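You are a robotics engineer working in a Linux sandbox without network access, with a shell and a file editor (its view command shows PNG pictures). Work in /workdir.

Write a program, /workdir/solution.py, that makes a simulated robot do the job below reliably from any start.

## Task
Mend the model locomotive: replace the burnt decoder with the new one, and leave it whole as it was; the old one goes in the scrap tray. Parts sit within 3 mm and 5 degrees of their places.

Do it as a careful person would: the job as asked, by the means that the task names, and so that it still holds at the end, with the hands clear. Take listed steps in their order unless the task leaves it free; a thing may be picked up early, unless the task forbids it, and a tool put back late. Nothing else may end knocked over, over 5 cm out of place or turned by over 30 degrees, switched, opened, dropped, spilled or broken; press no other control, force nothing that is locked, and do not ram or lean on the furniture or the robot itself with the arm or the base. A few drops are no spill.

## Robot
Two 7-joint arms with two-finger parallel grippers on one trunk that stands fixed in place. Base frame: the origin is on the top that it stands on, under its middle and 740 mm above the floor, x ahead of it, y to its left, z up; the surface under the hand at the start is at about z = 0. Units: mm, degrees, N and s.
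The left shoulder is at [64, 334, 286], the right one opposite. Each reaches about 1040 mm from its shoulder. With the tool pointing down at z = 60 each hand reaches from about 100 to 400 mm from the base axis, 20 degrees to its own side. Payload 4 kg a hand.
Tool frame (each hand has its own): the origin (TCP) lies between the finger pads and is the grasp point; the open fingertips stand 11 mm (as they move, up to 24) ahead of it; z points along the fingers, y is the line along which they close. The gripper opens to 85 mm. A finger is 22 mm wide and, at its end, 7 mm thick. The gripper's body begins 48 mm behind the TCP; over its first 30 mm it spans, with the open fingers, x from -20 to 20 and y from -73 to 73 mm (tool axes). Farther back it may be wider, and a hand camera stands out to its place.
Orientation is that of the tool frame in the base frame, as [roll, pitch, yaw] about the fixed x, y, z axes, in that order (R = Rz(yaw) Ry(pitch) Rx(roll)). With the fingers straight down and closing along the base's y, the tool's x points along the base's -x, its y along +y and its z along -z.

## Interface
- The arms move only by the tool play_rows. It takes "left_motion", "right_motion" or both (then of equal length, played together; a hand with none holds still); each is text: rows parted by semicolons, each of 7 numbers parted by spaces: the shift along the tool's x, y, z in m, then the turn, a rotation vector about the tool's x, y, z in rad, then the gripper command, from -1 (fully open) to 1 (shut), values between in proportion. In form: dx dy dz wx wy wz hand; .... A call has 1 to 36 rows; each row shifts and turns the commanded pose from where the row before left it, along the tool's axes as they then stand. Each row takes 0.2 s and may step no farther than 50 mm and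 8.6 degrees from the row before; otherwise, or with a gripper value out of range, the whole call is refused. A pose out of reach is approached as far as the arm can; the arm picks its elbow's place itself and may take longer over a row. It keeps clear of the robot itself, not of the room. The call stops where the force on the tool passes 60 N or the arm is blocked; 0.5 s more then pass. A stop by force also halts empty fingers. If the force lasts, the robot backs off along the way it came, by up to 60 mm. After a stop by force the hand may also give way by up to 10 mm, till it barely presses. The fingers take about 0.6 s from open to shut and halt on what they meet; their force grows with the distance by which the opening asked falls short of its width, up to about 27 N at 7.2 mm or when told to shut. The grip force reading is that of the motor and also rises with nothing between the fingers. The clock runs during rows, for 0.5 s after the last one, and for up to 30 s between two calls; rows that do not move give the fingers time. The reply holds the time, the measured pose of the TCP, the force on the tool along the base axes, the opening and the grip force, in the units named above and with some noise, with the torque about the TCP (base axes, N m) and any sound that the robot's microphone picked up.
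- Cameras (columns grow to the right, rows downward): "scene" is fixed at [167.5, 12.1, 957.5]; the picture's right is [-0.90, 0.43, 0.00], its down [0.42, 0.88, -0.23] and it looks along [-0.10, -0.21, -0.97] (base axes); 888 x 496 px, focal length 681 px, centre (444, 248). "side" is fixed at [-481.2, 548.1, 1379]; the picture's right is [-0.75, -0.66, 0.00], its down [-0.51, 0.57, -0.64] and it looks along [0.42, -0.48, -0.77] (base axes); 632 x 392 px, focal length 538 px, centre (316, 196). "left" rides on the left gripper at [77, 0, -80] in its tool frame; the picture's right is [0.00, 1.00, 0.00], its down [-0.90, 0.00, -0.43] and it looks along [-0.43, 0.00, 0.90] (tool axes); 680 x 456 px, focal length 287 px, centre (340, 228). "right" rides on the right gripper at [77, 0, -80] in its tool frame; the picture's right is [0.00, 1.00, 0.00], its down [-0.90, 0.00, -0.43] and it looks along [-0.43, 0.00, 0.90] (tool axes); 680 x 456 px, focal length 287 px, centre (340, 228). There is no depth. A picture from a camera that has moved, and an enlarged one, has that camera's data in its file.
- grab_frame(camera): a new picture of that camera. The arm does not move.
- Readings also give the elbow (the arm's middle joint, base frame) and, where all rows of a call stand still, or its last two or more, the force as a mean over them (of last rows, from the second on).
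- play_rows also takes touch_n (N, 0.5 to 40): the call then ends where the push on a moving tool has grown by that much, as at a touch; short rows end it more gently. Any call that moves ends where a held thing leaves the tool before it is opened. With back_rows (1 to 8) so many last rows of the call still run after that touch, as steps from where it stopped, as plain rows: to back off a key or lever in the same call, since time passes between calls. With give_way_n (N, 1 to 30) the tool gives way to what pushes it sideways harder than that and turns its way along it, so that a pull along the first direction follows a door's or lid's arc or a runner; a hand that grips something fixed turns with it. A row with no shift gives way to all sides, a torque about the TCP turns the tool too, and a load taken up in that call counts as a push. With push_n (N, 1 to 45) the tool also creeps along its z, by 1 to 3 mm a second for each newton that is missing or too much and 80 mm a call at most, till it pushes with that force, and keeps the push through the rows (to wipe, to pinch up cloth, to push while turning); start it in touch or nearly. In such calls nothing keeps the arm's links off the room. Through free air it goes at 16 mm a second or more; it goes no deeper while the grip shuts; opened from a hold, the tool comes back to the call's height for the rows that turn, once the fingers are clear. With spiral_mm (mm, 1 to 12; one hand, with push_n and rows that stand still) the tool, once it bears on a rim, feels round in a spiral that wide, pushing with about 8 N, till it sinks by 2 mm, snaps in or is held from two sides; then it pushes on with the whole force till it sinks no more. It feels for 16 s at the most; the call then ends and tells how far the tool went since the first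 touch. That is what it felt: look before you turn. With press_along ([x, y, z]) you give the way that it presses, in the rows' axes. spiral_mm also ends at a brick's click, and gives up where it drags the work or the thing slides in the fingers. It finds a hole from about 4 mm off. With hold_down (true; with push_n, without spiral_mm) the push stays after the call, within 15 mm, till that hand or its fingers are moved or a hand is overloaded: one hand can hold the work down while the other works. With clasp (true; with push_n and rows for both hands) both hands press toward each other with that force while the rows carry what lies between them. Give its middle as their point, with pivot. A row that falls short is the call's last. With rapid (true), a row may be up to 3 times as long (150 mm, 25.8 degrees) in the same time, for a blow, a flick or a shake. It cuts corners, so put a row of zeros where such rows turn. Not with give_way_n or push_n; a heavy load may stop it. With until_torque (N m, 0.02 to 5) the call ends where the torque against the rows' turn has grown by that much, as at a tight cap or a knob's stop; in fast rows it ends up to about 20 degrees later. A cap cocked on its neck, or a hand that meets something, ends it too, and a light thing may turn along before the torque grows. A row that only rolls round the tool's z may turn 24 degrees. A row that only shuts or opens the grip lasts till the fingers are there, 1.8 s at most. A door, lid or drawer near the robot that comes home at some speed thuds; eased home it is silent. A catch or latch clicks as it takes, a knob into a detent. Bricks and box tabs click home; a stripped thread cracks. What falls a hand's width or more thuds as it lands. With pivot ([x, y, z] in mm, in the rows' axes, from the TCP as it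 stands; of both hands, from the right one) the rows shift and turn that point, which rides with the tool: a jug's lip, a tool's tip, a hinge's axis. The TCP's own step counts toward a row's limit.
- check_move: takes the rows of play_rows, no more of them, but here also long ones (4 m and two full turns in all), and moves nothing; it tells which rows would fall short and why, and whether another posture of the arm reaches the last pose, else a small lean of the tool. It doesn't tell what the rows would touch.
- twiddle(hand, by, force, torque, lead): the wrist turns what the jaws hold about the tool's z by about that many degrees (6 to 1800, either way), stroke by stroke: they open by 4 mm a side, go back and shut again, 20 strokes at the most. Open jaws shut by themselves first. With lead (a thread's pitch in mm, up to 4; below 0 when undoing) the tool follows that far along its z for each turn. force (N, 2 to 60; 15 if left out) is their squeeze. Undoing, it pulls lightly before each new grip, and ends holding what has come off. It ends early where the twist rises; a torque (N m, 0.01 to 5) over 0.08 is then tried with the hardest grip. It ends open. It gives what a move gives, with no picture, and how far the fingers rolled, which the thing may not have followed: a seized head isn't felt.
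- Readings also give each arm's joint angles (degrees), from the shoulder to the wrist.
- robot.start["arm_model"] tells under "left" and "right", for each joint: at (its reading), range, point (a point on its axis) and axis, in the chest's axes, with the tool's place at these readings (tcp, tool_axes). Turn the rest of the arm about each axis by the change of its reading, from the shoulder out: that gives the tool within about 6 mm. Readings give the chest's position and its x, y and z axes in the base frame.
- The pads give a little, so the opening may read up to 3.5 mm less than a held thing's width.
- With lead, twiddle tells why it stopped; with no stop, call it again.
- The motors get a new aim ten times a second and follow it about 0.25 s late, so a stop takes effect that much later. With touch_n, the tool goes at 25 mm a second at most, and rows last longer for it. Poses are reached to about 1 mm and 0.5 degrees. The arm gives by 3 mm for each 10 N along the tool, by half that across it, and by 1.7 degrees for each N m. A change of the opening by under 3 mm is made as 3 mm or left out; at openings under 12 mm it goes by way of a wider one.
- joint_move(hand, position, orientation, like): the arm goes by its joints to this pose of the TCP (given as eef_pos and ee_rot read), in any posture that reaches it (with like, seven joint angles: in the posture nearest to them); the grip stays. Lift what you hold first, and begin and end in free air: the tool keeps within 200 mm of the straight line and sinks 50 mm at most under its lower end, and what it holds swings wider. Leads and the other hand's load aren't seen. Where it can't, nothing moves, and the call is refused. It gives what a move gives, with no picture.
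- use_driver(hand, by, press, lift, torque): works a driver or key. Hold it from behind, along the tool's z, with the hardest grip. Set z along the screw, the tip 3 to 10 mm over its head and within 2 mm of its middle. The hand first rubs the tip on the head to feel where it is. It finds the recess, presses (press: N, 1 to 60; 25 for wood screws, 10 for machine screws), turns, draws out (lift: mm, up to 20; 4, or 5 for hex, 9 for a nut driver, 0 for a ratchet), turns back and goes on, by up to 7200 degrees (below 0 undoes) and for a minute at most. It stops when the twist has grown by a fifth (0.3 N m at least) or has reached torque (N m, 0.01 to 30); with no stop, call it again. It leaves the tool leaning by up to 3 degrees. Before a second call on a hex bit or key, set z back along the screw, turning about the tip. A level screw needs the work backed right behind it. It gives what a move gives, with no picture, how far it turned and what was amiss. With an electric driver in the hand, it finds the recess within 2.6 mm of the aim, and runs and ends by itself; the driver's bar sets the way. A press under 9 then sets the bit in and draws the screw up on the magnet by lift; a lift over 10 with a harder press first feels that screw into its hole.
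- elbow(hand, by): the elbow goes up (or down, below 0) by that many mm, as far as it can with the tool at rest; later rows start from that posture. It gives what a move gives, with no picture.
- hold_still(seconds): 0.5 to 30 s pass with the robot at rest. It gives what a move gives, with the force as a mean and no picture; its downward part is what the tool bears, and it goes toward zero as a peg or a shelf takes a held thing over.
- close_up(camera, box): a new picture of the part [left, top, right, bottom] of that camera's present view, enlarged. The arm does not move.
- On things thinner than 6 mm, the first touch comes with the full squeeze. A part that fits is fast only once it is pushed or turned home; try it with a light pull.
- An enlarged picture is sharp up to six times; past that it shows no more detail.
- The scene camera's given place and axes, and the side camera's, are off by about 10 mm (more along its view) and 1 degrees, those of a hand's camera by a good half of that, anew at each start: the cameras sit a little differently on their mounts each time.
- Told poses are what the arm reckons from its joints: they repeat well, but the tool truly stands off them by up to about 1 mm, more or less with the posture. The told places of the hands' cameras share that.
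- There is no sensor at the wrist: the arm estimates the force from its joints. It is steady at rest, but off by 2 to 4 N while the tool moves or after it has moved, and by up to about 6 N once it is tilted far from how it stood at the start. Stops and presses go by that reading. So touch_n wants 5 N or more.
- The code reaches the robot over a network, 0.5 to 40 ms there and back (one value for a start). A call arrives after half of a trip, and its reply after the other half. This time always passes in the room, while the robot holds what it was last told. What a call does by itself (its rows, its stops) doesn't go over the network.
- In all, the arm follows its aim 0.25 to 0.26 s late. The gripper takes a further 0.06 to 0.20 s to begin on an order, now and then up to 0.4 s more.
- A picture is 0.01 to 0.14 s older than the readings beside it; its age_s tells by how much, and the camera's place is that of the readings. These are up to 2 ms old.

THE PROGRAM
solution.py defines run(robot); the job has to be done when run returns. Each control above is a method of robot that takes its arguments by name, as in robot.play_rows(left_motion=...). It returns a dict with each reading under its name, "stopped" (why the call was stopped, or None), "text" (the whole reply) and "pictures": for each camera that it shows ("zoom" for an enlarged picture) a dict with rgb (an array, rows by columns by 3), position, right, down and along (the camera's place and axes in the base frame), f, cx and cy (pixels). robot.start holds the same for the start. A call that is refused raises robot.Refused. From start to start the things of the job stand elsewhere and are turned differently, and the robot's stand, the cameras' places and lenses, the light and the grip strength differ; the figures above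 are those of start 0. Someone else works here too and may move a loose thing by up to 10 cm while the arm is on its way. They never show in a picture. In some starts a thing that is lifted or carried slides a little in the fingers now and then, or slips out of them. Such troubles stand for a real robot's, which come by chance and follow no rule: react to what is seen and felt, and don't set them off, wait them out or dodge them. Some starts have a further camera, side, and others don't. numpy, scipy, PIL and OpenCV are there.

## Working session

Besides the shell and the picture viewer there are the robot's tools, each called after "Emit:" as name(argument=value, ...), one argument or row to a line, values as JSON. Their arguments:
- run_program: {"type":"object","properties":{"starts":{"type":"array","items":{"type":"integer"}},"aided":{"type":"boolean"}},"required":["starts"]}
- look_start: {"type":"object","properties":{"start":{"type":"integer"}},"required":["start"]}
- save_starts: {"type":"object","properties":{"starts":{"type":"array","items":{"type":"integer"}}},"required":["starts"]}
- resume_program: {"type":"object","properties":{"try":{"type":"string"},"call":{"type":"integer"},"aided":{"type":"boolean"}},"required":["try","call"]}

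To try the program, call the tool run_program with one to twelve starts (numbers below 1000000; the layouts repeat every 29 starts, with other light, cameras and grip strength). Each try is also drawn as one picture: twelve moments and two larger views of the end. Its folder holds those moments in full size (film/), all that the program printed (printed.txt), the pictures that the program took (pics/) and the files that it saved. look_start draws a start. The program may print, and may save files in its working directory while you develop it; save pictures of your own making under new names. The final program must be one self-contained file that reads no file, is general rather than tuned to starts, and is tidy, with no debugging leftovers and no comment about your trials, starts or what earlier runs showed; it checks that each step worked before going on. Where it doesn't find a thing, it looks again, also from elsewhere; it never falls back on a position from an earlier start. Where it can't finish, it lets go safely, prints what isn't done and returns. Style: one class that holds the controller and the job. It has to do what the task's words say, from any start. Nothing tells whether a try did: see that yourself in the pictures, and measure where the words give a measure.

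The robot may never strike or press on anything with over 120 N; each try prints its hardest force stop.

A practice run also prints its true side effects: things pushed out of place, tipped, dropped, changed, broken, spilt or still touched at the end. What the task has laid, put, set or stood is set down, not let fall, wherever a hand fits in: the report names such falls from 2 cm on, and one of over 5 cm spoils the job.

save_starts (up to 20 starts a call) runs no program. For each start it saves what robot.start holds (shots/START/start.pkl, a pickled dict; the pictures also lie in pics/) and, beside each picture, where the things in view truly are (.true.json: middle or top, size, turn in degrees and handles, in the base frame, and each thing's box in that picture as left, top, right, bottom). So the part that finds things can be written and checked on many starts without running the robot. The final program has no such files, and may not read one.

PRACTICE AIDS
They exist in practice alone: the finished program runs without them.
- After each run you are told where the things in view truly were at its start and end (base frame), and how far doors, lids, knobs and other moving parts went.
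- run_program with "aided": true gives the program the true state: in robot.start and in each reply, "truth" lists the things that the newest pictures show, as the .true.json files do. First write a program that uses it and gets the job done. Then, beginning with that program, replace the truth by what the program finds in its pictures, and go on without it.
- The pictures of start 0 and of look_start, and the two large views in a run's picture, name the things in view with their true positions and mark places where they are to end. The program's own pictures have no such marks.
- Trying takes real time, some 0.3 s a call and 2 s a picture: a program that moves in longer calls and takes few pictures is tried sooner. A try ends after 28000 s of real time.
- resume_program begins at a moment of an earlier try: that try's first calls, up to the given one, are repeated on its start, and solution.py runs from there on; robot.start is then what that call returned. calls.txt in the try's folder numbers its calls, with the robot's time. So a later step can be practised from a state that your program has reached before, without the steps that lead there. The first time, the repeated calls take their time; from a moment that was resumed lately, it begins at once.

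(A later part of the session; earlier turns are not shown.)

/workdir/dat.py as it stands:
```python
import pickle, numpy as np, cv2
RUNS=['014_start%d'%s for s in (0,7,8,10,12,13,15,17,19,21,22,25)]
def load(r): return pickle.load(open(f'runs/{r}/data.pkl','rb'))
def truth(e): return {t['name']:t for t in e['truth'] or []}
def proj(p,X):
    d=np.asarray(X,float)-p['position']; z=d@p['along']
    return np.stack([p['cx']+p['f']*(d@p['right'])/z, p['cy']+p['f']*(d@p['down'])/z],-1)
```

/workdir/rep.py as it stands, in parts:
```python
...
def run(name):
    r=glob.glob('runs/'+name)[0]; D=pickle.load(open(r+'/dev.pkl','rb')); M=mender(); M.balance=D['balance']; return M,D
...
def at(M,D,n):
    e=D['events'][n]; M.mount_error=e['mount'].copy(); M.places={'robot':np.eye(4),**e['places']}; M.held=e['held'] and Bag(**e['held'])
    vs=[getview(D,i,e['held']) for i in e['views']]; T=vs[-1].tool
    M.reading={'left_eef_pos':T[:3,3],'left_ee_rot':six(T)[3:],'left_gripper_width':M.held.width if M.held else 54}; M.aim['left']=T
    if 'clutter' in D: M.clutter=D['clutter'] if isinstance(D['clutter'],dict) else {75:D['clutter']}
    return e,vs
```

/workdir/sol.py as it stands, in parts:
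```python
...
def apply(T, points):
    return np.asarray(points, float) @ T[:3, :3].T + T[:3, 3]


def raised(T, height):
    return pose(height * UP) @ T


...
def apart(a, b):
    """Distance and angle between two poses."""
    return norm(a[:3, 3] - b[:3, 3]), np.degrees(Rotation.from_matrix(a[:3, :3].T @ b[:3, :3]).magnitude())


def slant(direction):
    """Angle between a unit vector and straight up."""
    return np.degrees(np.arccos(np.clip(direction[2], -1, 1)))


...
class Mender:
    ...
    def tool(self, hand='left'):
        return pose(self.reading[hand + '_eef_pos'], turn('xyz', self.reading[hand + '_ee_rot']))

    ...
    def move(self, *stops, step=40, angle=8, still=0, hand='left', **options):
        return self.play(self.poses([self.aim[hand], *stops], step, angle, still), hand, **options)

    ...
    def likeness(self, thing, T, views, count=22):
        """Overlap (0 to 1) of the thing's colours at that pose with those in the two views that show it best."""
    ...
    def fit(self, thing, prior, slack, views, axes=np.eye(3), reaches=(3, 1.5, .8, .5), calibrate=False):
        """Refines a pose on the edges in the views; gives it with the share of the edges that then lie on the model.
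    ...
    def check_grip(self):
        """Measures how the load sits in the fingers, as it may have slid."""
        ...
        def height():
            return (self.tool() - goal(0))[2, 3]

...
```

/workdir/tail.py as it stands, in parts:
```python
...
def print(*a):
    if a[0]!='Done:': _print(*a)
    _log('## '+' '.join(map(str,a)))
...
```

```bash
cd /workdir; sed -n 760,1260p sol.py; cat tail.py
```

```text
        place, share = self.fit(thing, prior, [2, 2, .6, .5, .5, 1.5], views)
        if share < .3 or self.likeness(thing, place, views) < .45:
            raise RuntimeError('the %s is not where it was' % name)
        self.places[name] = place

    def track_chassis(self, views):
        """Measures the chassis by its circuit board. It rolls on the rails, so it may have gone some way along them."""
        for again in (False, True):
            views = self.inspect('chassis') if again else views
            prior = level(self.places['chassis'], DECK)
            place, share = self.fit(MODELS['chassis'], prior, [3, 2, .5, .3, .3, 1], views, prior[:3, :3], (5, 3, 1.5, .8, .5))
            if share > .35:
                self.places['chassis'] = place
                return
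        raise RuntimeError('the circuit board does not show clearly')

    def check_grip(self):
        """Measures how the load sits in the fingers, as it may have slid."""
        held, thing, tool = self.held, MODELS[self.held.name], self.tool()
        if abs(self.width() - held.width) > 4:
            raise RuntimeError('the %s has left the fingers' % held.name)
        prior, axes, size = tool @ held.grip, tool[:3, :3], thing.size
        views = [self.look(apply(prior, thing.corners), size / 3)]
        fits = [self.fit(thing, prior, [1, 1, 1, .7, 1.5, .7], views, axes, (1.5, .8, .5))]
        if fits[0][1] < .85 or max(apart(fits[0][0], prior)) > 1.5:
            for sag, tilt in product((0, size / 6), (0, -12, 12, -25, 25)):
                T = nudged(raised(prior, -sag), [0, 0, 0, 0, tilt, 0], axes)
                T = self.climb(thing, T, views, [size / 12, 0, size / 12, 0, size / 20, 0], axes)
                T, _ = self.fit(thing, T, [5, 1, 5, .7, 8, .7], views, axes)
                fits.append(self.fit(thing, T, [5, 1, 5, .7, 8, .7], views, axes, (1.5, .8, .5)))
        scores = [self.likeness(thing, T, views, 40) + share - min(sum(apart(T, prior)) / 100, .1) for T, share in fits]
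        if max(scores) > .8:
            held.grip = inv(tool) @ fits[np.argmax(scores)][0]
        if max(scores) <= .8 or np.any(np.greater(apart(held.grip, held.first_grip), (2 + size / 7, 28))):
            raise RuntimeError('the %s has slid in the fingers' % held.name)

    def map_clutter(self):
        """Notes where the overviews show neither the table nor a known thing; wide patches count as tall."""
        layers = self.ground_map(self.overviews, 'table', 0)
        cells = np.insert(GRID[::2, ::2], 2, 0, axis=2)
        for layer, view in zip(layers, self.overviews):
            eye = self.camera(view)[:3, 3]
            hits = [ray_hits(SOLIDS[name] + [[-10], [10]], place, eye, cells.reshape(-1, 3) - eye).min(1) for name, place in self.places.items()]
            layer[np.kron(np.isfinite(np.min(hits, axis=0)).reshape(cells.shape[:2]), np.ones((2, 2))) > 0] = np.nan
        unknown = np.uint8(np.isfinite(layers).any(0) & (np.nansum(layers, 0) < .5))
        for width, height in ((14, 18), (38, 75)):
            patches = cv2.morphologyEx(unknown, cv2.MORPH_OPEN, np.ones((width // CELL,) * 2))
            self.clutter[height] = CELL * cv2.distanceTransform(1 - patches, cv2.DIST_L2, 5)

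    def table_places(self, name, rotations=None, patch=64):
        """Poses for the thing on bare table, the best in each patch for each rotation.

        Their costs are low where it stands upright, with room and close by.
        """
        thing = MODELS[name]
        for layer in np.uint8(self.ground_map(self.overviews, 'table', 0) > .5):
            self.bare |= cv2.erode(cv2.medianBlur(layer, 3), np.ones((3, 3)))
        free = self.bare & np.array([self.distance(np.insert(row, 2, 10, axis=1), {name}) > 9.9 for row in GRID])
        room = CELL * cv2.distanceTransform(np.pad(free[1:-1, 1:-1], 1), cv2.DIST_L2, 5)
        spots = GRID[::4, ::4].reshape(-1, 2)
        patches = spots // patch @ [100, 1]
        remoteness = (norm(spots - HUB, axis=1) + norm(spots - self.shoulder, axis=1)) / 20
        if 'leaflet' in self.places:
            foot = apply(inv(self.places['leaflet']), np.insert(spots, 2, 0, axis=1))
            remoteness -= box_distance(SOLIDS['leaflet'], foot).clip(max=150) / 10
        choices = []
        for rotation in rotations or [turn('z', yaw) @ rest for rest in thing.stands for yaw in range(0, 360, 15)]:
            outline = spots[:, None] + (thing.points[::len(thing.points) // 80] @ rotation.T)[:, :2]
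            gap = sample(room, (outline - GRID[0, 0]) / CELL).min(1)
            cost = remoteness - gap.clip(max=25) + slant(rotation[:, 2]) / 12
            if name != 'new decoder' and 'new decoder' in self.places:
                cost += (80 - norm(outline - self.places['new decoder'][:2, 3], axis=2).min(1)).clip(0) / 3
            order = np.array([i for i in np.argsort(cost) if gap[i] >= 3], int)
            choices += [(cost[i], resting(thing, rotation, spots[i], 0)) for i in order[np.unique(patches[order], return_index=True)[1]]]
        return choices

    def tray_places(self):
        """Poses for the burnt decoder in the tray, with costs that are low in the middle."""
        thing, tray = MODELS['burnt decoder'], self.places['tray']
        return [(np.hypot(x, y) / 3, resting(thing, tray[:3, :3] @ turn('z', yaw) @ rest, apply(tray, [x, y, 0]), 4))
                for rest, yaw, x, y in product(thing.rests, range(0, 360, 30), (0, -12, 12), (0, -9, 9))]

    # Planning

    def home(self, name):
        return self.places['chassis'] @ HOMES[name]

    def pressing(self, grasp):
        """The pose of the hand when it has pressed home a thing that it holds so."""
        return self.home(grasp.name) @ inv(grasp.grip)

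    def suits(self, tool, grasp, spare=RELEASE, margin=1.2):
        """Whether the hand fits in at that pose, both shut on the thing and opened by so much to spare."""
        return (slant(-tool[:3, 2]) < 52 and abs(self.twist(tool)[0]) < 166 - margin
                and all(self.clearance(tool, grasp.width + gap, {grasp.name}) > margin for gap in (0, spare)))

    def serves(self, grasp, tilt=21, margin=1.2):
        """Whether the thing can be pressed home as it is held."""
        return grasp.central and tilt_in_hand(grasp) < tilt and self.suits(self.pressing(grasp), grasp, margin=margin)

    def strain(self, tool):
        """A cost for poses of the hand that lean or lie near the wrist's limit, the robot or a pose that went wrong."""
        return (slant(-tool[:3, 2]) ** 2 / 300 + max(0, abs(self.twist(tool)[0]) - 135) / 8 + max(0, 30 - own_gap(tool)) / 2
                + sum(max(0, 20 - np.dot(apart(tool, T), [.5, .125])) for T in self.mishaps))

    def grasps(self, name, place, direct):
        """The ways to take the thing at that place, the easiest first; direct ones also serve to press it home."""
        found = []
        for way in fitting_grasps(name):
            tool = place @ inv(way.grip)
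            if abs(tool[2, 1]) > .45 or slant(-tool[:3, 2]) > 52 or (direct and tilt_in_hand(way) > 21):
                continue
            for lift, spare in product((0, 2, 4), (12, RELEASE)):
                T = raised(tool, lift)
                grasp = Bag(name=name, grip=inv(T) @ place, width=way.width, spare=spare, central=way.central)
                if (self.suits(T, grasp, spare) and self.in_sight(name, place, apply(place, way.spot), T)
                        and (not direct or self.serves(grasp))):
                    # Seen square on, a face tells little about the tilt.
                    square_on = abs(unit((inv(grasp.grip) @ self.camera_in_tool)[:3, 3])).max() > .96
                    grasp.cost = (way.cost + self.strain(T) + 10 * abs(T[2, 1]) + lift - spare / 3 + 2 * square_on
                                  + max(0, 5 - self.clearance(T, way.width + spare, {name}))
                                  + (1.5 * self.strain(self.pressing(grasp)) if direct else tilt_in_hand(grasp) / 5))
                    found.append(grasp)
                    break
        return sorted(found, key=lambda grasp: grasp.cost)

    def best_place(self, grasp, choices, via=()):
        """The cheapest of the choices (cost, place) where a thing that is held so can be set down, or None.

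        A thing that is still needed must lie so that it can be taken for pressing home, unless it is held upside down.
        """
        tools = [(cost, place @ inv(grasp.grip)) for cost, place in choices]
        tools = [(cost, tool) for cost, tool in tools if slant(-tool[:3, 2]) < 52]
        tools.sort(key=lambda choice: choice[0] + self.strain(choice[1]) + apart(choice[1], self.aim['left'])[1] / 40)
        needed = grasp.name != 'burnt decoder' and tilt_in_hand(grasp) < 90
        tried = []
        for _, tool in tools:
            if len(tried) < 12 and self.suits(tool, grasp) and all(sum(apart(tool, T)) > 40 for T in tried):
                place = tool @ grasp.grip
                again = [place @ inv(way.grip) for way in self.grasps(grasp.name, place, True)[:1]] if needed else []
                if again or not needed:
                    if self.way(*via, tool, *again, grasp=grasp):
                        return place
                    tried.append(tool)
        return None

    def choose_grasp(self, name):
        """A grasp in which the thing can go to its goal, or else to a place from which it can be taken better, or None."""
        place, scrap = self.places[name], name == 'burnt decoder'
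        for grasp in [] if scrap else self.grasps(name, place, True)[:8]:
            if self.way(place @ inv(grasp.grip), self.pressing(grasp), grasp=grasp):
                return grasp
        choices = self.tray_places() if scrap else self.table_places(name)
        for grasp in [grasp for grasp in self.grasps(name, place, False) if grasp.central or not self.latched[name]][:24]:
            tool = place @ inv(grasp.grip)
            if self.way(tool) and self.best_place(grasp, choices, [tool]) is not None:
                return grasp
        return None

    def choose_drag(self, name):
        """Where the shut fingertips can bear on the thing, and a shift that slides it to where it can be taken."""
        thing, place = MODELS[name], self.places[name]
        body, outline = apply(place, corners(thing.boxes[:1])), apply(place, thing.points[::5]).clip([-1e3, -1e3, 8])
        top = [*body.mean(0)[:2], body[:, 2].max()]
        tools = [pose(top, facing(*way)) @ pose([0, 0, -finger_length(0)]) for way in product(range(0, 360, 15), (0, -20, 20))]
        tools = sorted([T for T in tools if self.clearance(T, 0, {name}) > 1], key=self.strain)
        shifts = [(cost, (goal - place)[:3, 3] * [1, 1, 0]) for cost, goal in self.table_places(name, [place[:3, :3]], 24)]
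        shifts = sorted([way for way in shifts if 20 < norm(way[1]) < 120], key=lambda way: way[0] + norm(way[1]) / 10)
        least, tries = min(3, self.distance(outline, {name}).min()) - 1, 0
        for _, shift in shifts:
            steps = np.linspace(0, shift, 12)
            if self.distance(np.concatenate(outline + steps[:, None]), {name}).min() < least:
                continue
            fitting = [T for T in tools if all(self.clearance(pose(step) @ T, 0, {name}) > 1 for step in steps[1::2])]
            for tool in fitting[:12:4] if self.grasps(name, pose(shift) @ place, False) else []:
                tries += 1
                if tries < 12 and self.way(tool, pose(shift) @ tool):
                    return tool, shift
        raise RuntimeError('the %s lies so that the hand cannot take it' % name)

    # Handling

    def holding(self, name):
        return self.held is not None and self.held.name == name

    def seated(self, name, distance=3, angle=5):
        """Whether the thing was last seen that close to its home on the chassis."""
        return np.all(np.less(apart(self.places[name], self.home(name)), (distance, angle)))

    def in_tray(self):
        middle = apply(inv(self.places['tray']), self.places['burnt decoder'][:3, 3])
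        return abs(middle[0]) < 36 and abs(middle[1]) < 31 and middle[2] < 24

    def pick(self, grasp):
        """Closes the fingers on the thing, looking once more just above it and with the fingers round it."""
        name = grasp.name
        self.set_jaws(grasp.width + grasp.spare)
        goal = self.places[name] @ inv(grasp.grip)
        away = unit(UP - goal[2, 1] * goal[:3, 1]) * (np.ptp(MODELS[name].corners[:, 2]) + 4)
        self.mishaps.append(goal)
        self.travel(pose(away) @ goal)
        self.track(name)
        self.settle(pose(away) @ self.places[name] @ inv(grasp.grip))
        if self.move(pose(-away) @ self.aim['left'], step=4, still=1, touch_n=7):
            raise RuntimeError('the fingers met something beside the %s' % name)
        self.track(name)
        self.settle(self.places[name] @ inv(grasp.grip))
        self.last_taken = name
        self.set_jaws(0)
        if abs(self.width() - grasp.width) > 3:
            self.set_jaws(grasp.width + grasp.spare)
            raise RuntimeError('the fingers did not close on the %s' % name)
        self.mishaps.pop()
        grasp.grip = grasp.first_grip = inv(self.tool()) @ self.places.pop(name)
        self.held = grasp

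    def unplug(self):
        """Draws the load slowly off the chassis till it pops.

        A decoder is rocked loose first, as a straight pull would lift the chassis off the rails.
        """
        name, start = self.held.name, self.aim['left']
        pivot = self.home(name) @ pose([0, 0, -4.5])
        for angle in (0, -2, 2) if name == 'shell' else (-9, -12, 9):
            rocked = pivot @ pose(rotation=turn('y', angle)) @ inv(pivot) @ start
            self.move(rocked, angle=1.4)
            self.move(pose(8.5 * UP + pivot[:3, 0] * angle / 9) @ rocked, step=1 if name == 'shell' else .7)
            if not self.latched[name]:
                return
            self.move(start, step=1, angle=1.5)
        self.mishaps.append(start)
        self.release()
        raise RuntimeError('the %s did not come loose' % name)

    def drag(self, name):
        """Slides a thing out of a spot that is too cramped for a grasp."""
        tool, shift = self.choose_drag(name)
        self.set_jaws(0)
        self.travel(raised(tool, 12))
        if self.move(raised(tool, -6), step=1.5, touch_n=5):
            bearing = raised(self.aim['left'], -2.2)
            self.move(bearing, pose(shift) @ bearing, step=4)
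        self.places[name] = pose(shift) @ self.places[name]
        self.move(raised(self.aim['left'], 40), step=8)

    def take(self, name):
        """Takes the thing and lifts it, easing it off the chassis if it sits there."""
        fast = self.seated(name, 5, 10)
        self.latched[name] &= fast
        grasp = self.choose_grasp(name)
        if not grasp:
            if not fast:
                self.drag(name)
            raise RuntimeError('there was no room to take the %s' % name)
        self.pick(grasp)
< truncated lines 256-303 >
...for _ in range(3):
            back = unit((goal(0) @ self.camera_in_tool - goal(0))[:3, 3] * [1, 1, 0]) * MODELS[name].size * -.55
            self.travel(pose(back) @ goal(60))
            self.track_chassis([self.look(apply(self.places['chassis'], MODELS['chassis'].corners), 10)])
            for _ in range(3):
                self.check_grip()
                if max(apart(self.tool(), goal(hover + 18))) < 4:
                    break
                self.travel(goal(hover + 18))
            self.settle(goal(hover))
            start = self.aim['left']
            self.move(raised(start, -hover), step=1, touch_n=6)
            if 4 < height() < 10:
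                self.move(self.aim['left'], still=3, push_n=force, spiral_mm=3, press_along=list(-self.aim['left'][2, :3]))
            if height() < 4:
                self.move(raised(self.aim['left'], -height() - force / 3), step=1, touch_n=force)
            if self.latched[name]:
                self.move(raised(self.tool(), -2), step=2)
                return
            self.move(start, step=2, angle=2, still=2)
        raise RuntimeError('the %s did not snap home' % name)

    # The job

    def park_right_arm(self):
        self.move(RIGHT_REST, hand='right')
        for _ in range(2):
            self.reading = self.robot.elbow(hand='right', by=150)

    def survey(self):
        """Finds the things, and calibrates the hand camera on the shell."""
        for index in range(3):
            self.overlook(index)
        self.balance_colours(self.overviews[0])
        self.find_flat('leaflet', self.overviews)
        if not self.spot('shell', self.overviews):
            self.hunt('shell')
        place = self.climb(MODELS['shell'], level(self.places['shell'], DECK), self.overviews, [8, 8, 0, 0, 0, 4])
        self.places['shell'] = place
        views = list(self.overviews)
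        for spot, swing in (([45, 0, 135], 80), ([-45, 0, 135], -80), ([0, 0, 100], 0)):
            self.travel(place @ pose(spot, facing(swing)))
            views.append(self.look(apply(place, MODELS['shell'].corners), 18))
        for reaches in ((12, 8, 5, 3), (3, 1.5, .8, .5)):
            place, share = self.fit(MODELS['shell'], level(place, DECK), [10, 10, .3, .2, .2, 3], views, reaches=reaches, calibrate=True)
        if share < .5:
            raise RuntimeError('the shell does not show clearly enough to calibrate the camera')
        self.places.update({'shell': place, 'chassis': place, 'burnt decoder': place @ SOCKET})
        self.find_flat('leaflet', self.overviews)
        self.find_flat('pad', self.overviews)
        for name in ('tray', 'new decoder'):
            if not self.spot(name, self.overviews):
                self.hunt(name)
        self.map_clutter()

    def remove_shell(self):
        if not self.holding('shell'):
            self.inspect('shell')
            if self.latched['shell']:
                self.places['chassis'] = level(self.places['shell'], DECK) @ inv(HOMES['shell'])
            outline = apply(inv(self.places['chassis']) @ self.places['shell'], MODELS['shell'].points)
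            if box_distance(SOLIDS['chassis'], outline).min() > 20:
                return
            self.take('shell')
        self.set_down(self.carry(self.table_places('shell')))

    def scrap_burnt_decoder(self):
        name = 'burnt decoder'
        if not self.holding(name):
            views = self.inspect(name)
            if self.in_tray():
                return
            if self.seated(name, 15, 12):
                self.track_chassis(views)
            if self.seated(name, 5, 10):
                self.places[name] = self.home(name)
            self.take(name)
        for _ in range(3):
            place, tray = self.carry(self.tray_places()), self.places['tray']
            if self.fit_tray(tray, [self.look()])[1] > .5:
                break
            if not self.find_flat('tray', self.views_of('tray', (140, 210), 150)):
                self.hunt('tray')
            if apart(tray, self.places['tray'])[0] < 8:
                place = self.carry(self.tray_places())
                break
        self.set_down(place)
        self.inspect(name)
        if not self.in_tray():
            raise RuntimeError('the burnt decoder is not in the tray')

    def install(self, name, hover, force):
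        """Presses the thing home on the chassis, first setting it down for a better grasp where that is needed."""
        for _ in range(4):
            if not self.holding(name):
                self.inspect(name)
                self.take(name)
            if self.serves(self.held, 32, -.5) and self.way(self.pressing(self.held)):
                break
            self.set_down(self.carry(self.table_places(name)))
        else:
            raise RuntimeError('the %s could not be turned the right way' % name)
        self.press_home(hover, force)
        self.release()
        for _ in range(2):
            views = self.inspect(name)
            if name != 'shell':
                self.track_chassis(views)
            if self.seated(name) and self.latched[name]:
                return
        raise RuntimeError('the %s does not sit in its place' % name)

    def recover(self):
        """Gets the hand clear and empty after a setback."""
        self.move(self.aim['left'], still=2)
        if self.held and abs(self.width() - self.held.width) > 4:
            lost, self.held = self.held, None
            self.set_jaws(lost.width + RELEASE)
        elif self.held and self.latched[self.held.name]:
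            self.release()
        if not self.held and self.aim['left'][2, 3] < 100:
            self.move(raised(self.aim['left'], 45), step=10)
        aside = pose(20 * unit(np.r_[HUB - self.aim['left'][:2, 3], 0])) @ self.aim['left']
        if own_gap(self.aim['left']) < 30 and self.is_clear(aside, self.held, 3):
            self.move(aside, step=10)
        if self.held:
            self.put_aside()

    def put_aside(self):
        """Lowers the load onto bare table close by, which sets it level again if it hangs askew, and lets go."""
        held = self.held
        here = self.tool() @ held.grip
        choices = [(cost + apart(place, here)[0] / 10, place) for cost, place in self.table_places(held.name)]
        for grip in (held.grip, held.first_grip):
            place = self.best_place(Bag(**vars(held) | {'grip': grip}), choices)
            if place is not None:
                tool = place @ inv(grip)
                self.travel(raised(tool, MODELS[held.name].size / 2))
                self.move(raised(tool, -1), step=3, still=1, touch_n=10)
                self.release()
                return
        raise RuntimeError('there is no room for the %s' % held.name)

    def put_down_here(self):
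        self.move(raised(self.aim['left'], 15 - self.aim['left'][2, 3]), step=4, touch_n=6)
        self.release()

    def attempt(self, action):
        """Tells whether the action worked."""
        try:
            action()
            return True
        except (RuntimeError, self.robot.Refused) as trouble:
            print('Setback:', trouble)
            return False

    def run(self):
        steps = [('parking the right arm', self.park_right_arm),
                 ('finding the things', self.survey),
                 ('taking the shell off', self.remove_shell),
                 ('putting the burnt decoder in the scrap tray', self.scrap_burnt_decoder),
                 ('plugging the new decoder in', lambda: self.install('new decoder', 10, 17)),
                 ('putting the shell back on', lambda: self.install('shell', 12, 30))]
        setbacks = 0
        while steps and setbacks < 8:
            if self.attempt(steps[0][1]):
                print('Done:', steps.pop(0)[0])
                setbacks = 0
            else:
                self.attempt(self.recover)
                setbacks += 1
        for letting_go in (self.put_aside, self.put_down_here):
            if self.held:
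                self.attempt(letting_go)
        if steps:
            print('Not done:', '; '.join(title for title, _ in steps))


def run(robot):
    Mender(robot).run()


# ---- development logging (not part of the final program)
import pickle as _pk, time as _tm, traceback as _tb, os as _os
_LOG = []
def _six(T): return np.r_[T[:3,3],Rotation.from_matrix(T[:3,:3]).as_euler('xyz',degrees=True)]
def _f(v,n=1): return '['+' '.join(('%.'+str(n)+'f')%x for x in v)+']'
def _log(s): _LOG.append(s)
class _Proxy:
    def __init__(s, r): s.r=r; s.start=r.start; s.Refused=r.Refused; s.n=0; s.truth={}; s.checks=0; s.t=0; s.t0=_tm.time()
    def __getattr__(s, name):
        f=getattr(s.r,name)
        def call(**k):
            s.n+=1
            if _tm.time()-s.t0>1700: raise TimeoutError('watchdog')
            try: o=f(**k)
            except s.Refused as e:
                _log('%3d   %s REFUSED %s'%(s.n,name,str(e)[:200])); raise
            for t in o.get('truth') or []: s.truth[t['name']]=t
            extra=' | '.join(l[:300] for l in o['text'].split('\n') if l and not l.startswith(('left_','right_','chest','time_s','left joints','right joints')))
            if name=='check_move':
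                s.checks+=1
                if 'every row is in reach' not in extra: _log('%3d   check %s'%(s.n,extra[:170]))
            elif 'left_eef_pos' in o:
                s.t=o['time_s']; rows=k.get('left_motion','').count(';')+1
                _log('%3d   t%.0f %s%d %s %s F%s w%.1f %s %s'%(s.n,s.t,name[0],rows,_f(o['left_eef_pos']),_f(o['left_ee_rot']),_f(o['left_wrist_force']),o['left_gripper_width'],'T%g'%k['touch_n'] if 'touch_n' in k else '',extra))
            return o
        return call
def _draw(M,thing,T,view,label):
    im=np.ascontiguousarray(view.rgb[:,:,::-1].clip(0,255).astype(np.uint8))
    local=inv(M.camera(view))@T; allp=project(view,local,thing.corners)[0]
    lo,hi=allp.min(0).clip(0,view.size),allp.max(0).clip(0,view.size); c=(lo+hi)/2; k=max(680/view.size[0],min(4,(np.array([680,456])/(hi-lo+100)).min())); o=c-np.array([680,456])/k/2
    im=cv2.warpAffine(im,np.array([[k,0,-o[0]*k],[0,k,-o[1]*k]],float),(680,456),flags=cv2.INTER_CUBIC)
    P=lambda u:tuple(int(round(a*8)) for a in np.clip((u-o)*k,-3000,3000))
    for b in allp.reshape(-1,8,2):
        for i in range(8):
            for j in (1,2,4):
                if not i&j: cv2.line(im,P(b[i]),P(b[i|j]),(0,255,0),1,cv2.LINE_AA,3)
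    m=M.match_edges(thing,T,view,.6)
    if m:
        for p in m.pixels: cv2.circle(im,P(p),9,(255,0,255),-1,cv2.LINE_AA,3)
    cv2.putText(im,label,(5,20),0,.6,(0,255,255),2); return im
_TN={'shell':'locomotive shell','chassis':'locomotive chassis','new decoder':'new decoder','burnt decoder':'burnt decoder','tray':'scrap tray','pad':'antistatic pad','leaflet':'locomotive leaflet'}
class _Dev(Mender):
    def __init__(s,robot):
        s.all=[]; s.ov=[]; s.events=[]; super().__init__(robot)
    def view(s,p):
        v=super().view(p); v.raw=p['rgb']; return v
    def look(s,*a,**k):
        v=super().look(*a,**k); v.id=len(s.all); s.all.append(v); v.truth=dict(s.robot.truth); v.call=s.robot.n; return v
    def tr(s,name):
        t=s.robot.truth.get(_TN[name])
        return ' truth %s y%s t%s'%(t['centre'],t['yaw'],t['tilt']) if t else ''
    def note(s,what,name,T,views,extra=''):
        n=len(s.events); s.events.append(dict(what=what,name=name,T=T,views=[v.id for v in views],mount=s.mount_error.copy(),places=dict(s.places),held=s.held and dict(vars(s.held))))
        _log('E%d %s %s %s v%s %s%s'%(n,what,name,_f(_six(T)) if T is not None else None,[v.id for v in views],extra,s.tr(name)))
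        if T is not None and name in MODELS:
            for v in views[-2:]: s.ov.append(('%02d_%d'%(n,v.id),cv2.imencode('.jpg',_draw(s,MODELS[name],T,v,'E%d %s %s v%d'%(n,what,name,v.id)))[1].tobytes()))
    def fit(s,*a,**k):
        r=super().fit(*a,**k); s.share=r[1]; s.fitted=r[0]
        if k.get('calibrate'): s.note('cal','shell',r[0],a[3],'share %.2f mount %s'%(r[1],_f(s.mount_error,2)))
        return r
    def search(s,name,views,*a,**k):
        t=_tm.process_time(); r=super().search(name,views,*a,**k); s.note('search',name,r[0],views,'like %.2f cpu %.0f'%(r[1],_tm.process_time()-t)); return r
    def find_flat(s,name,views,*a,**k):
        r=super().find_flat(name,views,*a,**k); s.note('flat',name,s.places.get(name),views,str(r)); return r
    def fit_tray(s,prior,views):
        r=super().fit_tray(prior,views)
        if len(views)==1: s.note('traycheck','tray',r[0],views,'share %.2f'%r[1])
        return r
    def pick(s,g):
        _log('## pick %s w%d tool %s'%(g.name,g.width,_f(_six(s.places[g.name]@inv(g.grip)),0))); return super().pick(g)
    def track(s,name,*a,**k):
        try: return super().track(name,*a,**k)
        finally: s.note('track',name,s.fitted,s.all[-1:],'share %.2f'%s.share)
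    def track_chassis(s,views,*a,**k):
        try: return super().track_chassis(views,*a,**k)
        finally: s.note('board','chassis',s.fitted,views,'share %.2f'%s.share)
    def check_grip(s,*a,**k):
        n=s.held.name
        try: return super().check_grip(*a,**k)
        finally:
            if s.held: s.note('grip',n,s.tool()@s.held.grip,s.all[-1:],'in hand %s'%(_f(_six(s.held.grip@pose(rotation=facing(0))))))
_print=print
def print(*a):
    if a[0]!='Done:': _print(*a)
    _log('## '+' '.join(map(str,a)))
def run(robot):
    P=_Proxy(robot); M=_Dev(P); t0=_tm.time()
    try: M.run()
    except Exception: print(_tb.format_exc()[-500:])
    _print('calls',P.n,'checks',P.checks,'pics',len(M.all),'sim',round(P.t),'real',round(_tm.time()-t0),'cpu',round(_tm.process_time()))
    open('log.txt','w').write('\n'.join(_LOG)+'\n')
    _pk.dump(dict(views=[{k:(cv2.imencode('.png',x)[1].tobytes() if k=='raw' else x) for k,x in vars(v).items() if k not in('rgb','masks')} for v in M.all],events=M.events,ov=dict(M.ov),balance=M.balance,clutter=M.clutter),open('dev.pkl','wb'))
def _resumed(robot, folder, ev, start, opening):
    P=_Proxy(robot); now=robot.start; P.start=_pk.load(open('/workdir/shots/%d/start.pkl'%(start%29),'rb')); M=_Dev(P)
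    D=_pk.load(open('/workdir/runs/%s/dev.pkl'%folder,'rb')); e=D['events'][ev]
    M.reading=now; M.aim={h:M.tool(h) for h in M.aim}; M.opening['left']=opening; M.balance=D['balance']; M.mount_error=e['mount']; M.places=e['places']; M.clutter=D['clutter'] if isinstance(D['clutter'],dict) else {75:D['clutter']}; M.held=e['held'] and Bag(**e['held'])
    for v in D['views'][:3]:
        v=dict(v); v['rgb']=cv2.GaussianBlur(cv2.imdecode(np.frombuffer(v['raw'],np.uint8),1).astype(np.float32),(0,0),1); v['masks']={}; M.overviews.append(Bag(**v))
    return P,M
def _dump(M):
    open('log.txt','w').write('\n'.join(_LOG)+'\n')
    _pk.dump(dict(views=[{k:(cv2.imencode('.png',x)[1].tobytes() if k=='raw' else x) for k,x in vars(v).items() if k not in('rgb','masks')} for v in M.all],events=M.events,ov=dict(M.ov),balance=M.balance,clutter=M.clutter),open('dev.pkl','wb'))
```

```bash
cd /workdir; grep -n "def take" sol.py; sed -n 1010,1085p sol.py; cat lg.sh res.sh mk.sh
```

```text
1005:    def take(self, name):
        if not grasp:
            if not fast:
                self.drag(name)
            raise RuntimeError('there was no room to take the %s' % name)
        self.pick(grasp)
        if fast:
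            self.unplug()
        over_chassis = (self.tool() @ self.held.grip)[2, 3] > DECK - 10
        self.move(raised(self.aim['left'], 55 if over_chassis and name == 'shell' else 30), step=10, still=2)
        self.check_grip()

    def release(self):
        """Opens the fingers and draws the hand up off the thing."""
        held, self.held, tool = self.held, None, self.tool()
        self.places[held.name] = tool @ held.grip
        self.set_jaws(held.width + RELEASE)
        self.move(pose(45 * unit(UP - tool[2, 1] * tool[:3, 1])) @ self.aim['left'], step=10)

    def carry(self, choices):
        """Takes the load to just above the best of the places, and gives that place."""
        for _ in range(3):
            place = self.best_place(self.held, choices)
            if place is None:
                raise RuntimeError('there is no room for the %s' % self.held.name)
            tool = place @ inv(self.held.grip)
            self.travel(raised(tool, 35))
            self.check_grip()
            if max(apart(place @ inv(self.held.grip), tool)) < 4:
                break
        return place

    def set_down(self, place):
        """Lowers the load gently to its place and lets go."""
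        tool = place @ inv(self.held.grip)
        self.settle(raised(tool, 30))
        if self.move(raised(tool, 3), step=4, touch_n=6) or self.move(raised(tool, -.7), step=1, still=1, touch_n=6):
            self.check_grip()
            if (self.tool() @ self.held.grip - place)[2, 3] > 3.5 + MODELS[self.held.name].size / 20:
                self.mishaps.append(tool)
                raise RuntimeError('something is in the way of the %s' % self.held.name)
        self.release()

    def press_home(self, hover, force):
        """Lines the load up over its home on the chassis and presses it in, feeling for the way if it meets a rim."""
        name = self.held.name

        def goal(height):
            return raised(self.pressing(self.held), height)

        def height():
            return (self.tool() - goal(0))[2, 3]

        for _ in range(3):
            back = unit((goal(0) @ self.camera_in_tool - goal(0))[:3, 3] * [1, 1, 0]) * MODELS[name].size * -.55
            self.travel(pose(back) @ goal(60))
            self.track_chassis([self.look(apply(self.places['chassis'], MODELS['chassis'].corners), 10)])
            for _ in range(3):
                self.check_grip()
                if max(apart(self.tool(), goal(hover + 18))) < 4:
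                    break
                self.travel(goal(hover + 18))
            self.settle(goal(hover))
            start = self.aim['left']
            self.move(raised(start, -hover), step=1, touch_n=6)
            if 4 < height() < 10:
                self.move(self.aim['left'], still=3, push_n=force, spiral_mm=3, press_along=list(-self.aim['left'][2, :3]))
            if height() < 4:
                self.move(raised(self.aim['left'], -height() - force / 3), step=1, touch_n=force)
            if self.latched[name]:
                self.move(raised(self.tool(), -2), step=2)
                return
            self.move(start, step=2, angle=2, still=2)
        raise RuntimeError('the %s did not snap home' % name)

    # The job

#!/bin/sh
# lg.sh run [from-pattern] [n] [all]
f=$(ls -d /workdir/runs/$1 | head -1)/log.txt
awk -v p="${2:-.}" '$0~p{on=1} on' $f | { if [ -n "$4" ]; then cat; else grep -E '^E|^##|heard|stopped|reach,|check '; fi; } | sed 's/stopped in row \([0-9]*\) (left hand): the force on the tool changed by as much as was asked.*/TOUCH row \1/; s/; the commanded pose.*//; s/ truth / tr/; s/\.0,/,/g; s/\.0\]/]/g; s/left hand would fall short: //; s/; no clear posture.*//; s/; another posture.*/ ALT/;s/ decoder//' | awk '/ check /{c++; if(c>2) next} !/ check /{if(c>2) print "   ...",c,"checks"; c=0} {print}' | cut -c1-175 | head -${3:-40}
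#!/bin/sh
# res.sh folder event start opening first_step(2=shell off,3=scrap,4=plug,5=refit) [extra python]
cd /workdir; cat sol.py tail.py > solution.py; cat >> solution.py <<EOT

def run(robot):
    P,M=_resumed(robot,'$1',$2,$3,$4); k=$5; t0=_tm.time()
    M.park_right_arm=M.survey=lambda:None
    if k>2: M.remove_shell=lambda:None; M.latched['shell']=False
    if k>3: M.scrap_burnt_decoder=lambda:None; M.latched['burnt decoder']=False
    if k>4:
        inst=M.install; M.install=lambda n,*a: n=='shell' and inst(n,*a); M.latched['new decoder']=True
    e=_pk.load(open('/workdir/runs/$1/dev.pkl','rb'))['events'][$2]
    if e['what']=='search': M.places[e['name']]=e['T']
    if M.held: M.last_taken=M.held.name; M.held.first_grip=M.held.grip; M.held.loose=False
    $6
    try: M.run()
    except Exception: print(_tb.format_exc()[-500:])
    _print('calls',P.n,'checks',P.checks,'pics',len(M.all),'sim',round(P.t),'real',round(_tm.time()-t0)); _dump(M)
EOT
python -c "import solution" && echo built
#!/bin/sh
cd /workdir && cat sol.py tail.py > solution.py && python -c "import solution" && echo built
```

```bash
cd /workdir; ls runs | tail -15; grep -n "spiral\|felt\|Setback" runs/029_start12*/log.txt | cut -c1-330 | head -20
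```

```text
028_start27
028_start28
028_start9
029_start0
029_start12
029_start17
029_start18
029_start2
029_start21
029_start22
029_start23
029_start25
029_start4
029_start6
029_start8
102:## Setback: the new decoder has slid in the fingers
184:## Setback: the arm fell short of its aim
```

```bash
cd /workdir; sed -n 160,215p runs/029_start12/log.txt | cut -c1-420
```

```text
206   t358 p1 [145.7 26.2 27.7] [-179.8 0.0 0.7] F[0.3 -0.5 0.8] w38.1  
207   t360 p6 [145.6 26.1 57.7] [-179.8 0.0 0.7] F[-0.2 -1.3 -0.2] w38.1  
E37 grip shell [142.3 26.0 30.9 0.2 0.2 0.6] v[40] in hand [-3.3 0.2 26.8 -0.0 -0.2 0.1] truth [143.0, 25.0, 59.0] y0.0 t0
211   t366 p23 [178.1 -150.4 138.0] [-179.9 -0.5 -89.7] F[-0.6 -0.2 -0.8] w38.1  
E38 board chassis [178.9 -219.5 50.0 -0.0 0.1 -89.7] v[41] share 1.00 truth [179.0, -220.0, 46.0] y-90.0 t0
E39 grip shell [177.6 -148.5 111.1 0.1 -0.3 -89.9] v[42] in hand [-2.2 0.5 26.9 -0.0 -0.2 0.2] truth [178.0, -148.0, 139.0] y-90.0 t1
215   t369 p8 [179.3 -222.5 107.9] [-180.0 -0.1 -89.7] F[0.0 0.6 0.9] w38.1  
E40 grip shell [177.9 -219.7 83.3 -0.0 1.8 -89.1] v[43] in hand [-2.9 1.4 24.6 -0.0 -1.9 -0.6] truth [179.0, -220.0, 109.0] y-90.0 t0
217   t374 p6 [180.5 -222.3 87.6] [-179.9 -2.0 -90.1] F[0.6 -1.1 0.0] w38.1  
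218   t375 p2 [180.5 -221.4 87.4] [-180.0 -2.0 -90.1] F[0.8 -1.1 0.3] w38.1  
219   t378 p13 [179.7 -221.5 80.8] [180.0 -1.7 -90.3] F[-0.1 -0.5 2.4] w38.1 T6 stopped in row 13 (left hand): the force on the tool changed by as much as was asked; the commanded pose now lies on the row's line, as far along as the tool got
220   t396 p3 [179.5 -221.2 79.2] [179.9 -1.7 -89.4] F[2.3 -1.4 7.9] w38.1  the left tool went since the first touch: [-0.5, 0.4, -0.7]
221   t398 p6 [179.1 -219.8 80.9] [179.7 -2.3 -90.3] F[1.6 -2.7 -0.1] w38.1  
223   t401 p9 [177.8 -146.7 129.9] [179.7 -2.1 -90.3] F[0.3 -0.8 1.1] w38.1  
E41 board chassis [178.7 -218.6 49.2 -0.0 0.2 -89.7] v[44] share 1.00 truth [179.0, -219.0, 46.0] y-90.0 t0
E42 grip shell [177.0 -145.6 103.0 -0.4 -0.8 -89.8] v[45] in hand [-2.0 0.7 26.8 -0.1 -1.3 -0.5] truth [178.0, -145.0, 131.0] y-90.0 t1
227   t406 p8 [177.5 -218.2 101.1] [179.5 -1.2 -89.8] F[0.6 -0.9 0.8] w38.1  
E43 grip shell [176.5 -216.4 74.2 -0.3 0.1 -89.4] v[46] in hand [-2.3 0.8 26.9 0.2 -1.3 -0.4] truth [178.0, -216.0, 102.0] y-90.0 t0
230   t410 p7 [177.6 -218.6 101.5] [179.5 -1.2 -89.8] F[-0.1 -1.2 0.6] w38.1  
E44 grip shell [176.6 -216.7 74.6 -0.3 0.1 -89.4] v[47] in hand [-2.4 0.8 26.8 0.2 -1.3 -0.4] truth [178.0, -217.0, 103.0] y-90.0 t0
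233   t415 p7 [177.3 -218.6 101.1] [179.5 -1.2 -89.8] F[0.3 -1.2 0.2] w38.1  
234   t417 p5 [177.1 -219.0 85.4] [179.8 -0.8 -89.8] F[1.1 -0.3 4.8] w38.1  
235   t418 p2 [177.3 -219.0 85.6] [179.6 -0.8 -89.8] F[0.0 -0.3 3.6] w38.1  
236   t419 p2 [180.3 -219.6 85.5] [179.5 -1.2 -89.8] F[0.0 -1.1 0.4] w38.1  
## Setback: the arm fell short of its aim
237   t420 p2 [180.2 -219.7 85.7] [179.5 -1.2 -89.8] F[0.1 -1.1 0.4] w38.1  
240   t429 p23 [146.0 29.3 93.5] [-180.0 -1.3 -0.5] F[0.3 -0.4 0.3] w38.1  
241   t435 p24 [144.6 28.5 27.6] [-180.0 -1.3 -0.6] F[-1.0 -1.4 1.5] w38.1 T10 
242   t436 p1 [144.5 28.9 27.4] [-179.9 -1.1 -0.5] F[0.0 -0.2 1.0] w44.9  
243   t438 p5 [145.4 28.4 71.7] [179.8 -1.2 -0.5] F[-1.3 -1.3 -0.4] w44.9  
244   t439 p1 [145.4 28.6 71.3] [179.9 -1.2 -0.5] F[-1.5 -0.9 0.0] w53.9  
247   t442 p5 [150.5 27.6 148.6] [180.0 -0.2 -0.5] F[0.0 -1.1 0.5] w53.9  
251   t446 p14 [150.3 27.2 148.1] [-180.0 0.1 -90.4] F[-0.2 0.3 0.0] w53.9  
E45 search shell [140.6 29.6 0.2 1.3 -0.1 -0.4] v[48, 49] like 0.92 cpu 4 truth [142.0, 28.0, 29.0] y-1.0 t0
## pick shell w38 tool [144 29 27 -179 -0 -0]
254   t452 p1 [150.3 27.1 148.2] [-180.0 0.1 -90.4] F[-0.2 0.4 0.0] w49.9  
256   t456 p15 [143.0 27.3 88.2] [-178.6 0.0 -0.6] F[-1.0 -0.9 0.7] w49.9  
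E46 track shell [141.0 29.0 0.7 0.6 -0.0 -0.2] v[50] share 0.83 truth [142.0, 28.0, 29.0] y-1.0 t0
258   t458 p2 [143.5 26.9 88.4] [-179.4 -0.1 -0.3] F[0.7 -1.6 0.9] w49.9  
259   t462 p17 [143.2 28.1 27.5] [-179.4 -0.1 -0.3] F[-1.1 -1.9 1.5] w49.9 T7 
E47 track shell [141.0 28.9 0.9 0.3 0.1 -0.3] v[51] share 0.87 truth [142.0, 28.0, 29.0] y-1.0 t0
261   t463 p2 [143.3 27.8 27.7] [-179.4 -0.1 -0.3] F[-1.1 -1.9 1.5] w49.9  
262   t465 p2 [143.7 28.4 27.6] [-179.4 -0.1 -0.3] F[-0.5 -1.5 0.7] w49.9  
263   t466 p1 [144.1 28.1 27.5] [-179.9 -0.1 -0.3] F[-0.3 -1.7 1.3] w38.1  
264   t468 p6 [144.0 27.9 57.8] [-179.6 0.4 -0.3] F[0.3 -1.0 0.3] w38.1  
E48 grip shell [141.1 28.1 31.2 0.3 0.8 -0.1] v[52] in hand [-2.7 0.0 26.6 -0.1 -0.4 -0.2] truth [142.0, 27.0, 59.0] y0.0 t0
268   t474 p22 [177.1 -150.3 137.0] [-180.0 -0.1 -89.9] F[0.6 -0.5 0.9] w38.1  
E49 board chassis [178.9 -218.4 50.0 -0.0 0.1 -89.8] v[53] share 1.00 truth [179.0, -219.0, 46.0] y-90.0 t0
E50 grip shell [176.3 -148.6 110.5 -0.2 0.2 -89.6] v[54] in hand [-1.7 0.8 26.5 -0.2 -0.3 -0.3] truth [177.0, -148.0, 139.0] y-90.0 t0
272   t479 p8 [178.5 -220.7 107.6] [-179.9 -0.1 -90.4] F[-0.2 -2.4 -0.4] w38.1  
E51 grip shell [177.5 -219.0 80.9 -0.3 -0.0 -89.9] v[55] in hand [-1.7 1.1 26.7 -0.4 -0.1 -0.5] truth [179.0, -219.0, 109.0] y-90.0 t0
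274   t483 p5 [178.5 -220.3 89.8] [180.0 -0.1 -90.4] F[-0.4 -1.7 1.1] w38.1  
275   t484 p2 [179.8 -220.1 88.9] [180.0 -0.1 -90.4] F[-1.1 -1.6 0.7] w38.1  
276   t488 p13 [179.5 -220.6 79.3] [-179.9 -0.1 -90.4] F[0.3 -0.6 2.4] w38.1 T6 
277   t491 p13 [179.3 -220.6 78.0] [-179.9 0.0 -90.4] F[-1.0 7.6 23.3] w38.1 T30 heard: snap
278   t493 p7 [179.2 -220.6 78.0] [-179.9 0.0 -90.4] F[1.2 1.7 3.6] w38.1  
```

```bash
cd /workdir; cp sol.py sol_d.py; python - <<'E'
s=open('sol.py').read()
def rep(a,b):
    global s
    assert s.count(a)==1,(s.count(a),a)
    s=s.replace(a,b)
rep("""        scores = [self.likeness(thing, T, views, 40) + share - min(sum(apart(T, prior)) / 100, .1) for T, share in fits]
""","""        scores = [self.likeness(thing, T, views, 40) + share - min(sum(apart(T, prior)) / 100, .1) for T, share in fits]
        fits.append(self.fit(thing, prior, [.05] * 6, views, axes, (.8,)))
        scores.append(self.likeness(thing, prior, views, 40) + fits[-1][1] + .08)
""")
rep("""            if 4 < height() < 10:
""","""            if hover - 6 < height() < 10:
""")
rep("""            if height() < 4:
""","""            if height() < hover - 6:
""")
rep("""            self.move(start, step=2, angle=2, still=2)
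""","""            self.move(raised(start, 10), step=2, angle=2, still=2, touch_n=40)
            self.aim['left'] = self.tool()
""")
open('sol.py','w').write(s)
E
cat t27.py; cat rep.py | head -40
```

```text
from rep import *
import sys
for r in sys.argv[1:]:
  for rr in sorted(glob.glob('runs/'+r)):
    try: M,D=run(rr[5:])
    except Exception: continue
    last=None
    for n,e in enumerate(D['events']):
        if e['what']=='track': last=None
        if e['what']!='grip': continue
        if last is not None and e['name']=='shell':
            e,vs=at(M,D,n); tool=vs[-1].tool; thing=MODELS[e['name']]; axes=tool[:3,:3]; prior=tool@last
            a=M.fit(thing,prior,[.05]*6,vs,axes,(.8,)); b=M.fit(thing,e['T'],[.05]*6,vs,axes,(.8,))
            d=apart(prior,e['T']); t=vs[-1].truth.get('locomotive shell')
            if max(d)>.8: print(rr[5:],n,'moved %.1f %.1f'%d,'old %.2f+%.2f new %.2f+%.2f'%(M.likeness(thing,prior,vs,40),a[1],M.likeness(thing,e['T'],vs,40),b[1]),'| z old %.1f new %.1f true %s tilt old %.1f new %.1f true %s'%(apply(prior,[0,0,28.5])[2],apply(e['T'],[0,0,28.5])[2],t['centre'][2],slant(prior[:3,2]),slant(e['T'][:3,2]),t['tilt']))
        last=e['held']['grip']
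# replay helpers on dev.pkl
from off import *
import glob
def run(name):
    r=glob.glob('runs/'+name)[0]; D=pickle.load(open(r+'/dev.pkl','rb')); M=mender(); M.balance=D['balance']; return M,D
def getview(D,i,held=None):
    v=dict(D['views'][i]); v['rgb']=cv2.GaussianBlur(cv2.imdecode(np.frombuffer(v['raw'],np.uint8),1).astype(np.float32),(0,0),1); v['masks']={}
    if 'screens' not in v:
        v['screens']={'fingers':(v['tool'],v['fingers'])}
        if held: v['screens'][held['name']]=(v['tool']@held['grip'],MODELS[held['name']].boxes+[[-1],[1]])
    v['tool']=v['screens']['fingers'][0]; return Bag(**v)
def at(M,D,n):
    e=D['events'][n]; M.mount_error=e['mount'].copy(); M.places={'robot':np.eye(4),**e['places']}; M.held=e['held'] and Bag(**e['held'])
    vs=[getview(D,i,e['held']) for i in e['views']]; T=vs[-1].tool
    M.reading={'left_eef_pos':T[:3,3],'left_ee_rot':six(T)[3:],'left_gripper_width':M.held.width if M.held else 54}; M.aim['left']=T
    if 'clutter' in D: M.clutter=D['clutter'] if isinstance(D['clutter'],dict) else {75:D['clutter']}
    return e,vs
```

```bash
cd /workdir; cat off.py | head -20; cat > t28.py <<'E'
from rep import *
import sys
TN={'shell':'locomotive shell','new decoder':'new decoder','burnt decoder':'burnt decoder'}
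for r in sys.argv[1:]:
  for rr in sorted(glob.glob('runs/'+r)):
    try: M,D=run(rr[5:])
    except Exception: continue
    last=None
    for n,e in enumerate(D['events']):
        if e['what']=='track': last=None
        if e['what']!='grip': continue
        if last is not None:
            e,vs=at(M,D,n); tool=vs[-1].tool; prior=tool@last; d=apart(prior,e['T'])
            if max(d)>1.0:
                M.held.grip=last; M.held.first_grip=last; M.look=lambda *a,**k: vs[-1]
                try: M.check_grip(); msg=''
                except RuntimeError as x: msg='SLID'
                new=tool@M.held.grip; t=vs[-1].truth.get(TN[e['name']]); c=[0,0,28.5] if e['name']=='shell' else [0,0,0]
                if max(apart(new,e['T']))>.5:
                    print(rr[5:],n,e['name'][:5],'oldmove %.1f %.1f newmove %.1f %.1f'%(*d,*apart(new,prior)),msg,'old',np.round(apply(e['T'],c)-t['centre'],1),'new',np.round(apply(new,c)-t['centre'],1),'tilt old %.1f new %.1f true %s'%(slant(e['T'][:3,2]),slant(new[:3,2]),t['tilt']))
        last=e['held']['grip']
E
time python t28.py '029*' '028*' '026*' 2>&1 | tail -50
```

```text
# offline harness on the collected pictures
import sys, time, pickle, numpy as np, cv2
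from dat import load, truth, RUNS
from sol import *
def six(T): return np.r_[T[:3,3],Rotation.from_matrix(T[:3,:3]).as_euler('xyz',degrees=True)]
def fmt(v,n=1): return '['+' '.join(('%.'+str(n)+'f')%x for x in v)+']'
START=pickle.load(open('shots/0/start.pkl','rb'))
def mender(): return Mender(Bag(start=START,Refused=ValueError))
def V(M,e): M.reading=e['o']; M.aim['left']=M.tool(); return M.view(e['pic'])
def draw(M,thing,T,view,reach=.6,label='',crop=True):
    im=np.ascontiguousarray(view.rgb[:,:,::-1].clip(0,255).astype(np.uint8)); m=M.match_edges(thing,T,view,reach)
    local=inv(M.camera(view))@T; allp=project(view,local,thing.corners)[0]; k=1;o=np.zeros(2)
    if crop:
        lo,hi=allp.min(0).clip(0,view.size),allp.max(0).clip(0,view.size); c=(lo+hi)/2; k=max(1,min(4,(view.size/(hi-lo+60)).min())); o=c-view.size/k/2
    im=cv2.warpAffine(im,np.array([[k,0,-o[0]*k],[0,k,-o[1]*k]],float),(680,456),flags=cv2.INTER_CUBIC)
    P=lambda u:tuple(int(round(a*8)) for a in np.clip((u-o)*k,-3000,3000))
    for b in allp.reshape(-1,8,2):
        for i in range(8):
            for j in (1,2,4):
                if not i&j: cv2.line(im,P(b[i]),P(b[i|j]),(0,255,0),1,cv2.LINE_AA,3)
029_start12 18 burnt oldmove 0.9 1.1 newmove 0.1 0.0  old [-1.2  1.   0.2] new [-1.4  0.4  0.8] tilt old 1.2 new 0.2 true 2
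029_start12 30 new d oldmove 1.1 0.2 newmove 0.2 0.0  old [-0.5 -0.1  0.4] new [-0.6  0.6 -0.4] tilt old 0.9 new 0.7 true 1
029_start12 40 shell oldmove 2.5 1.9 newmove 0.0 0.0  old [-1.1 -0.6  2.7] new [-0.3 -0.4  0.5] tilt old 1.8 new 0.1 true 0
029_start4 19 burnt oldmove 0.9 1.3 newmove 0.2 0.0  old [0.2 1.  0. ] new [0.3 0.6 0.7] tilt old 1.1 new 0.1 true 2
028_start27 19 burnt oldmove 1.3 0.3 newmove 0.3 0.0  old [-1.7  0.1  0.5] new [-0.8 -0.7  0.4] tilt old 0.5 new 0.2 true 1
028_start28 26 new d oldmove 1.0 0.4 newmove 0.1 0.0  old [-0.7 -1.   0.2] new [ 0.3 -1.   0.1] tilt old 0.5 new 0.3 true 1
026_start1 18 burnt oldmove 1.0 0.5 newmove 0.1 0.0  old [-0.3 -0.3  0.7] new [-0.   0.3  0. ] tilt old 0.3 new 0.2 true 0
026_start14 65 shell oldmove 2.2 2.9 newmove 0.1 0.0  old [-1.5 -0.4  3.2] new [-0.5 -0.2  1. ] tilt old 2.5 new 0.5 true 0
026_start3 18 burnt oldmove 1.0 0.3 newmove 0.0 0.0  old [-0.4  1.2 -0.6] new [-0.4  0.6  0.3] tilt old 0.3 new 0.2 true 1
real	1m34.365s
user	1m34.290s
sys	0m0.134s
```

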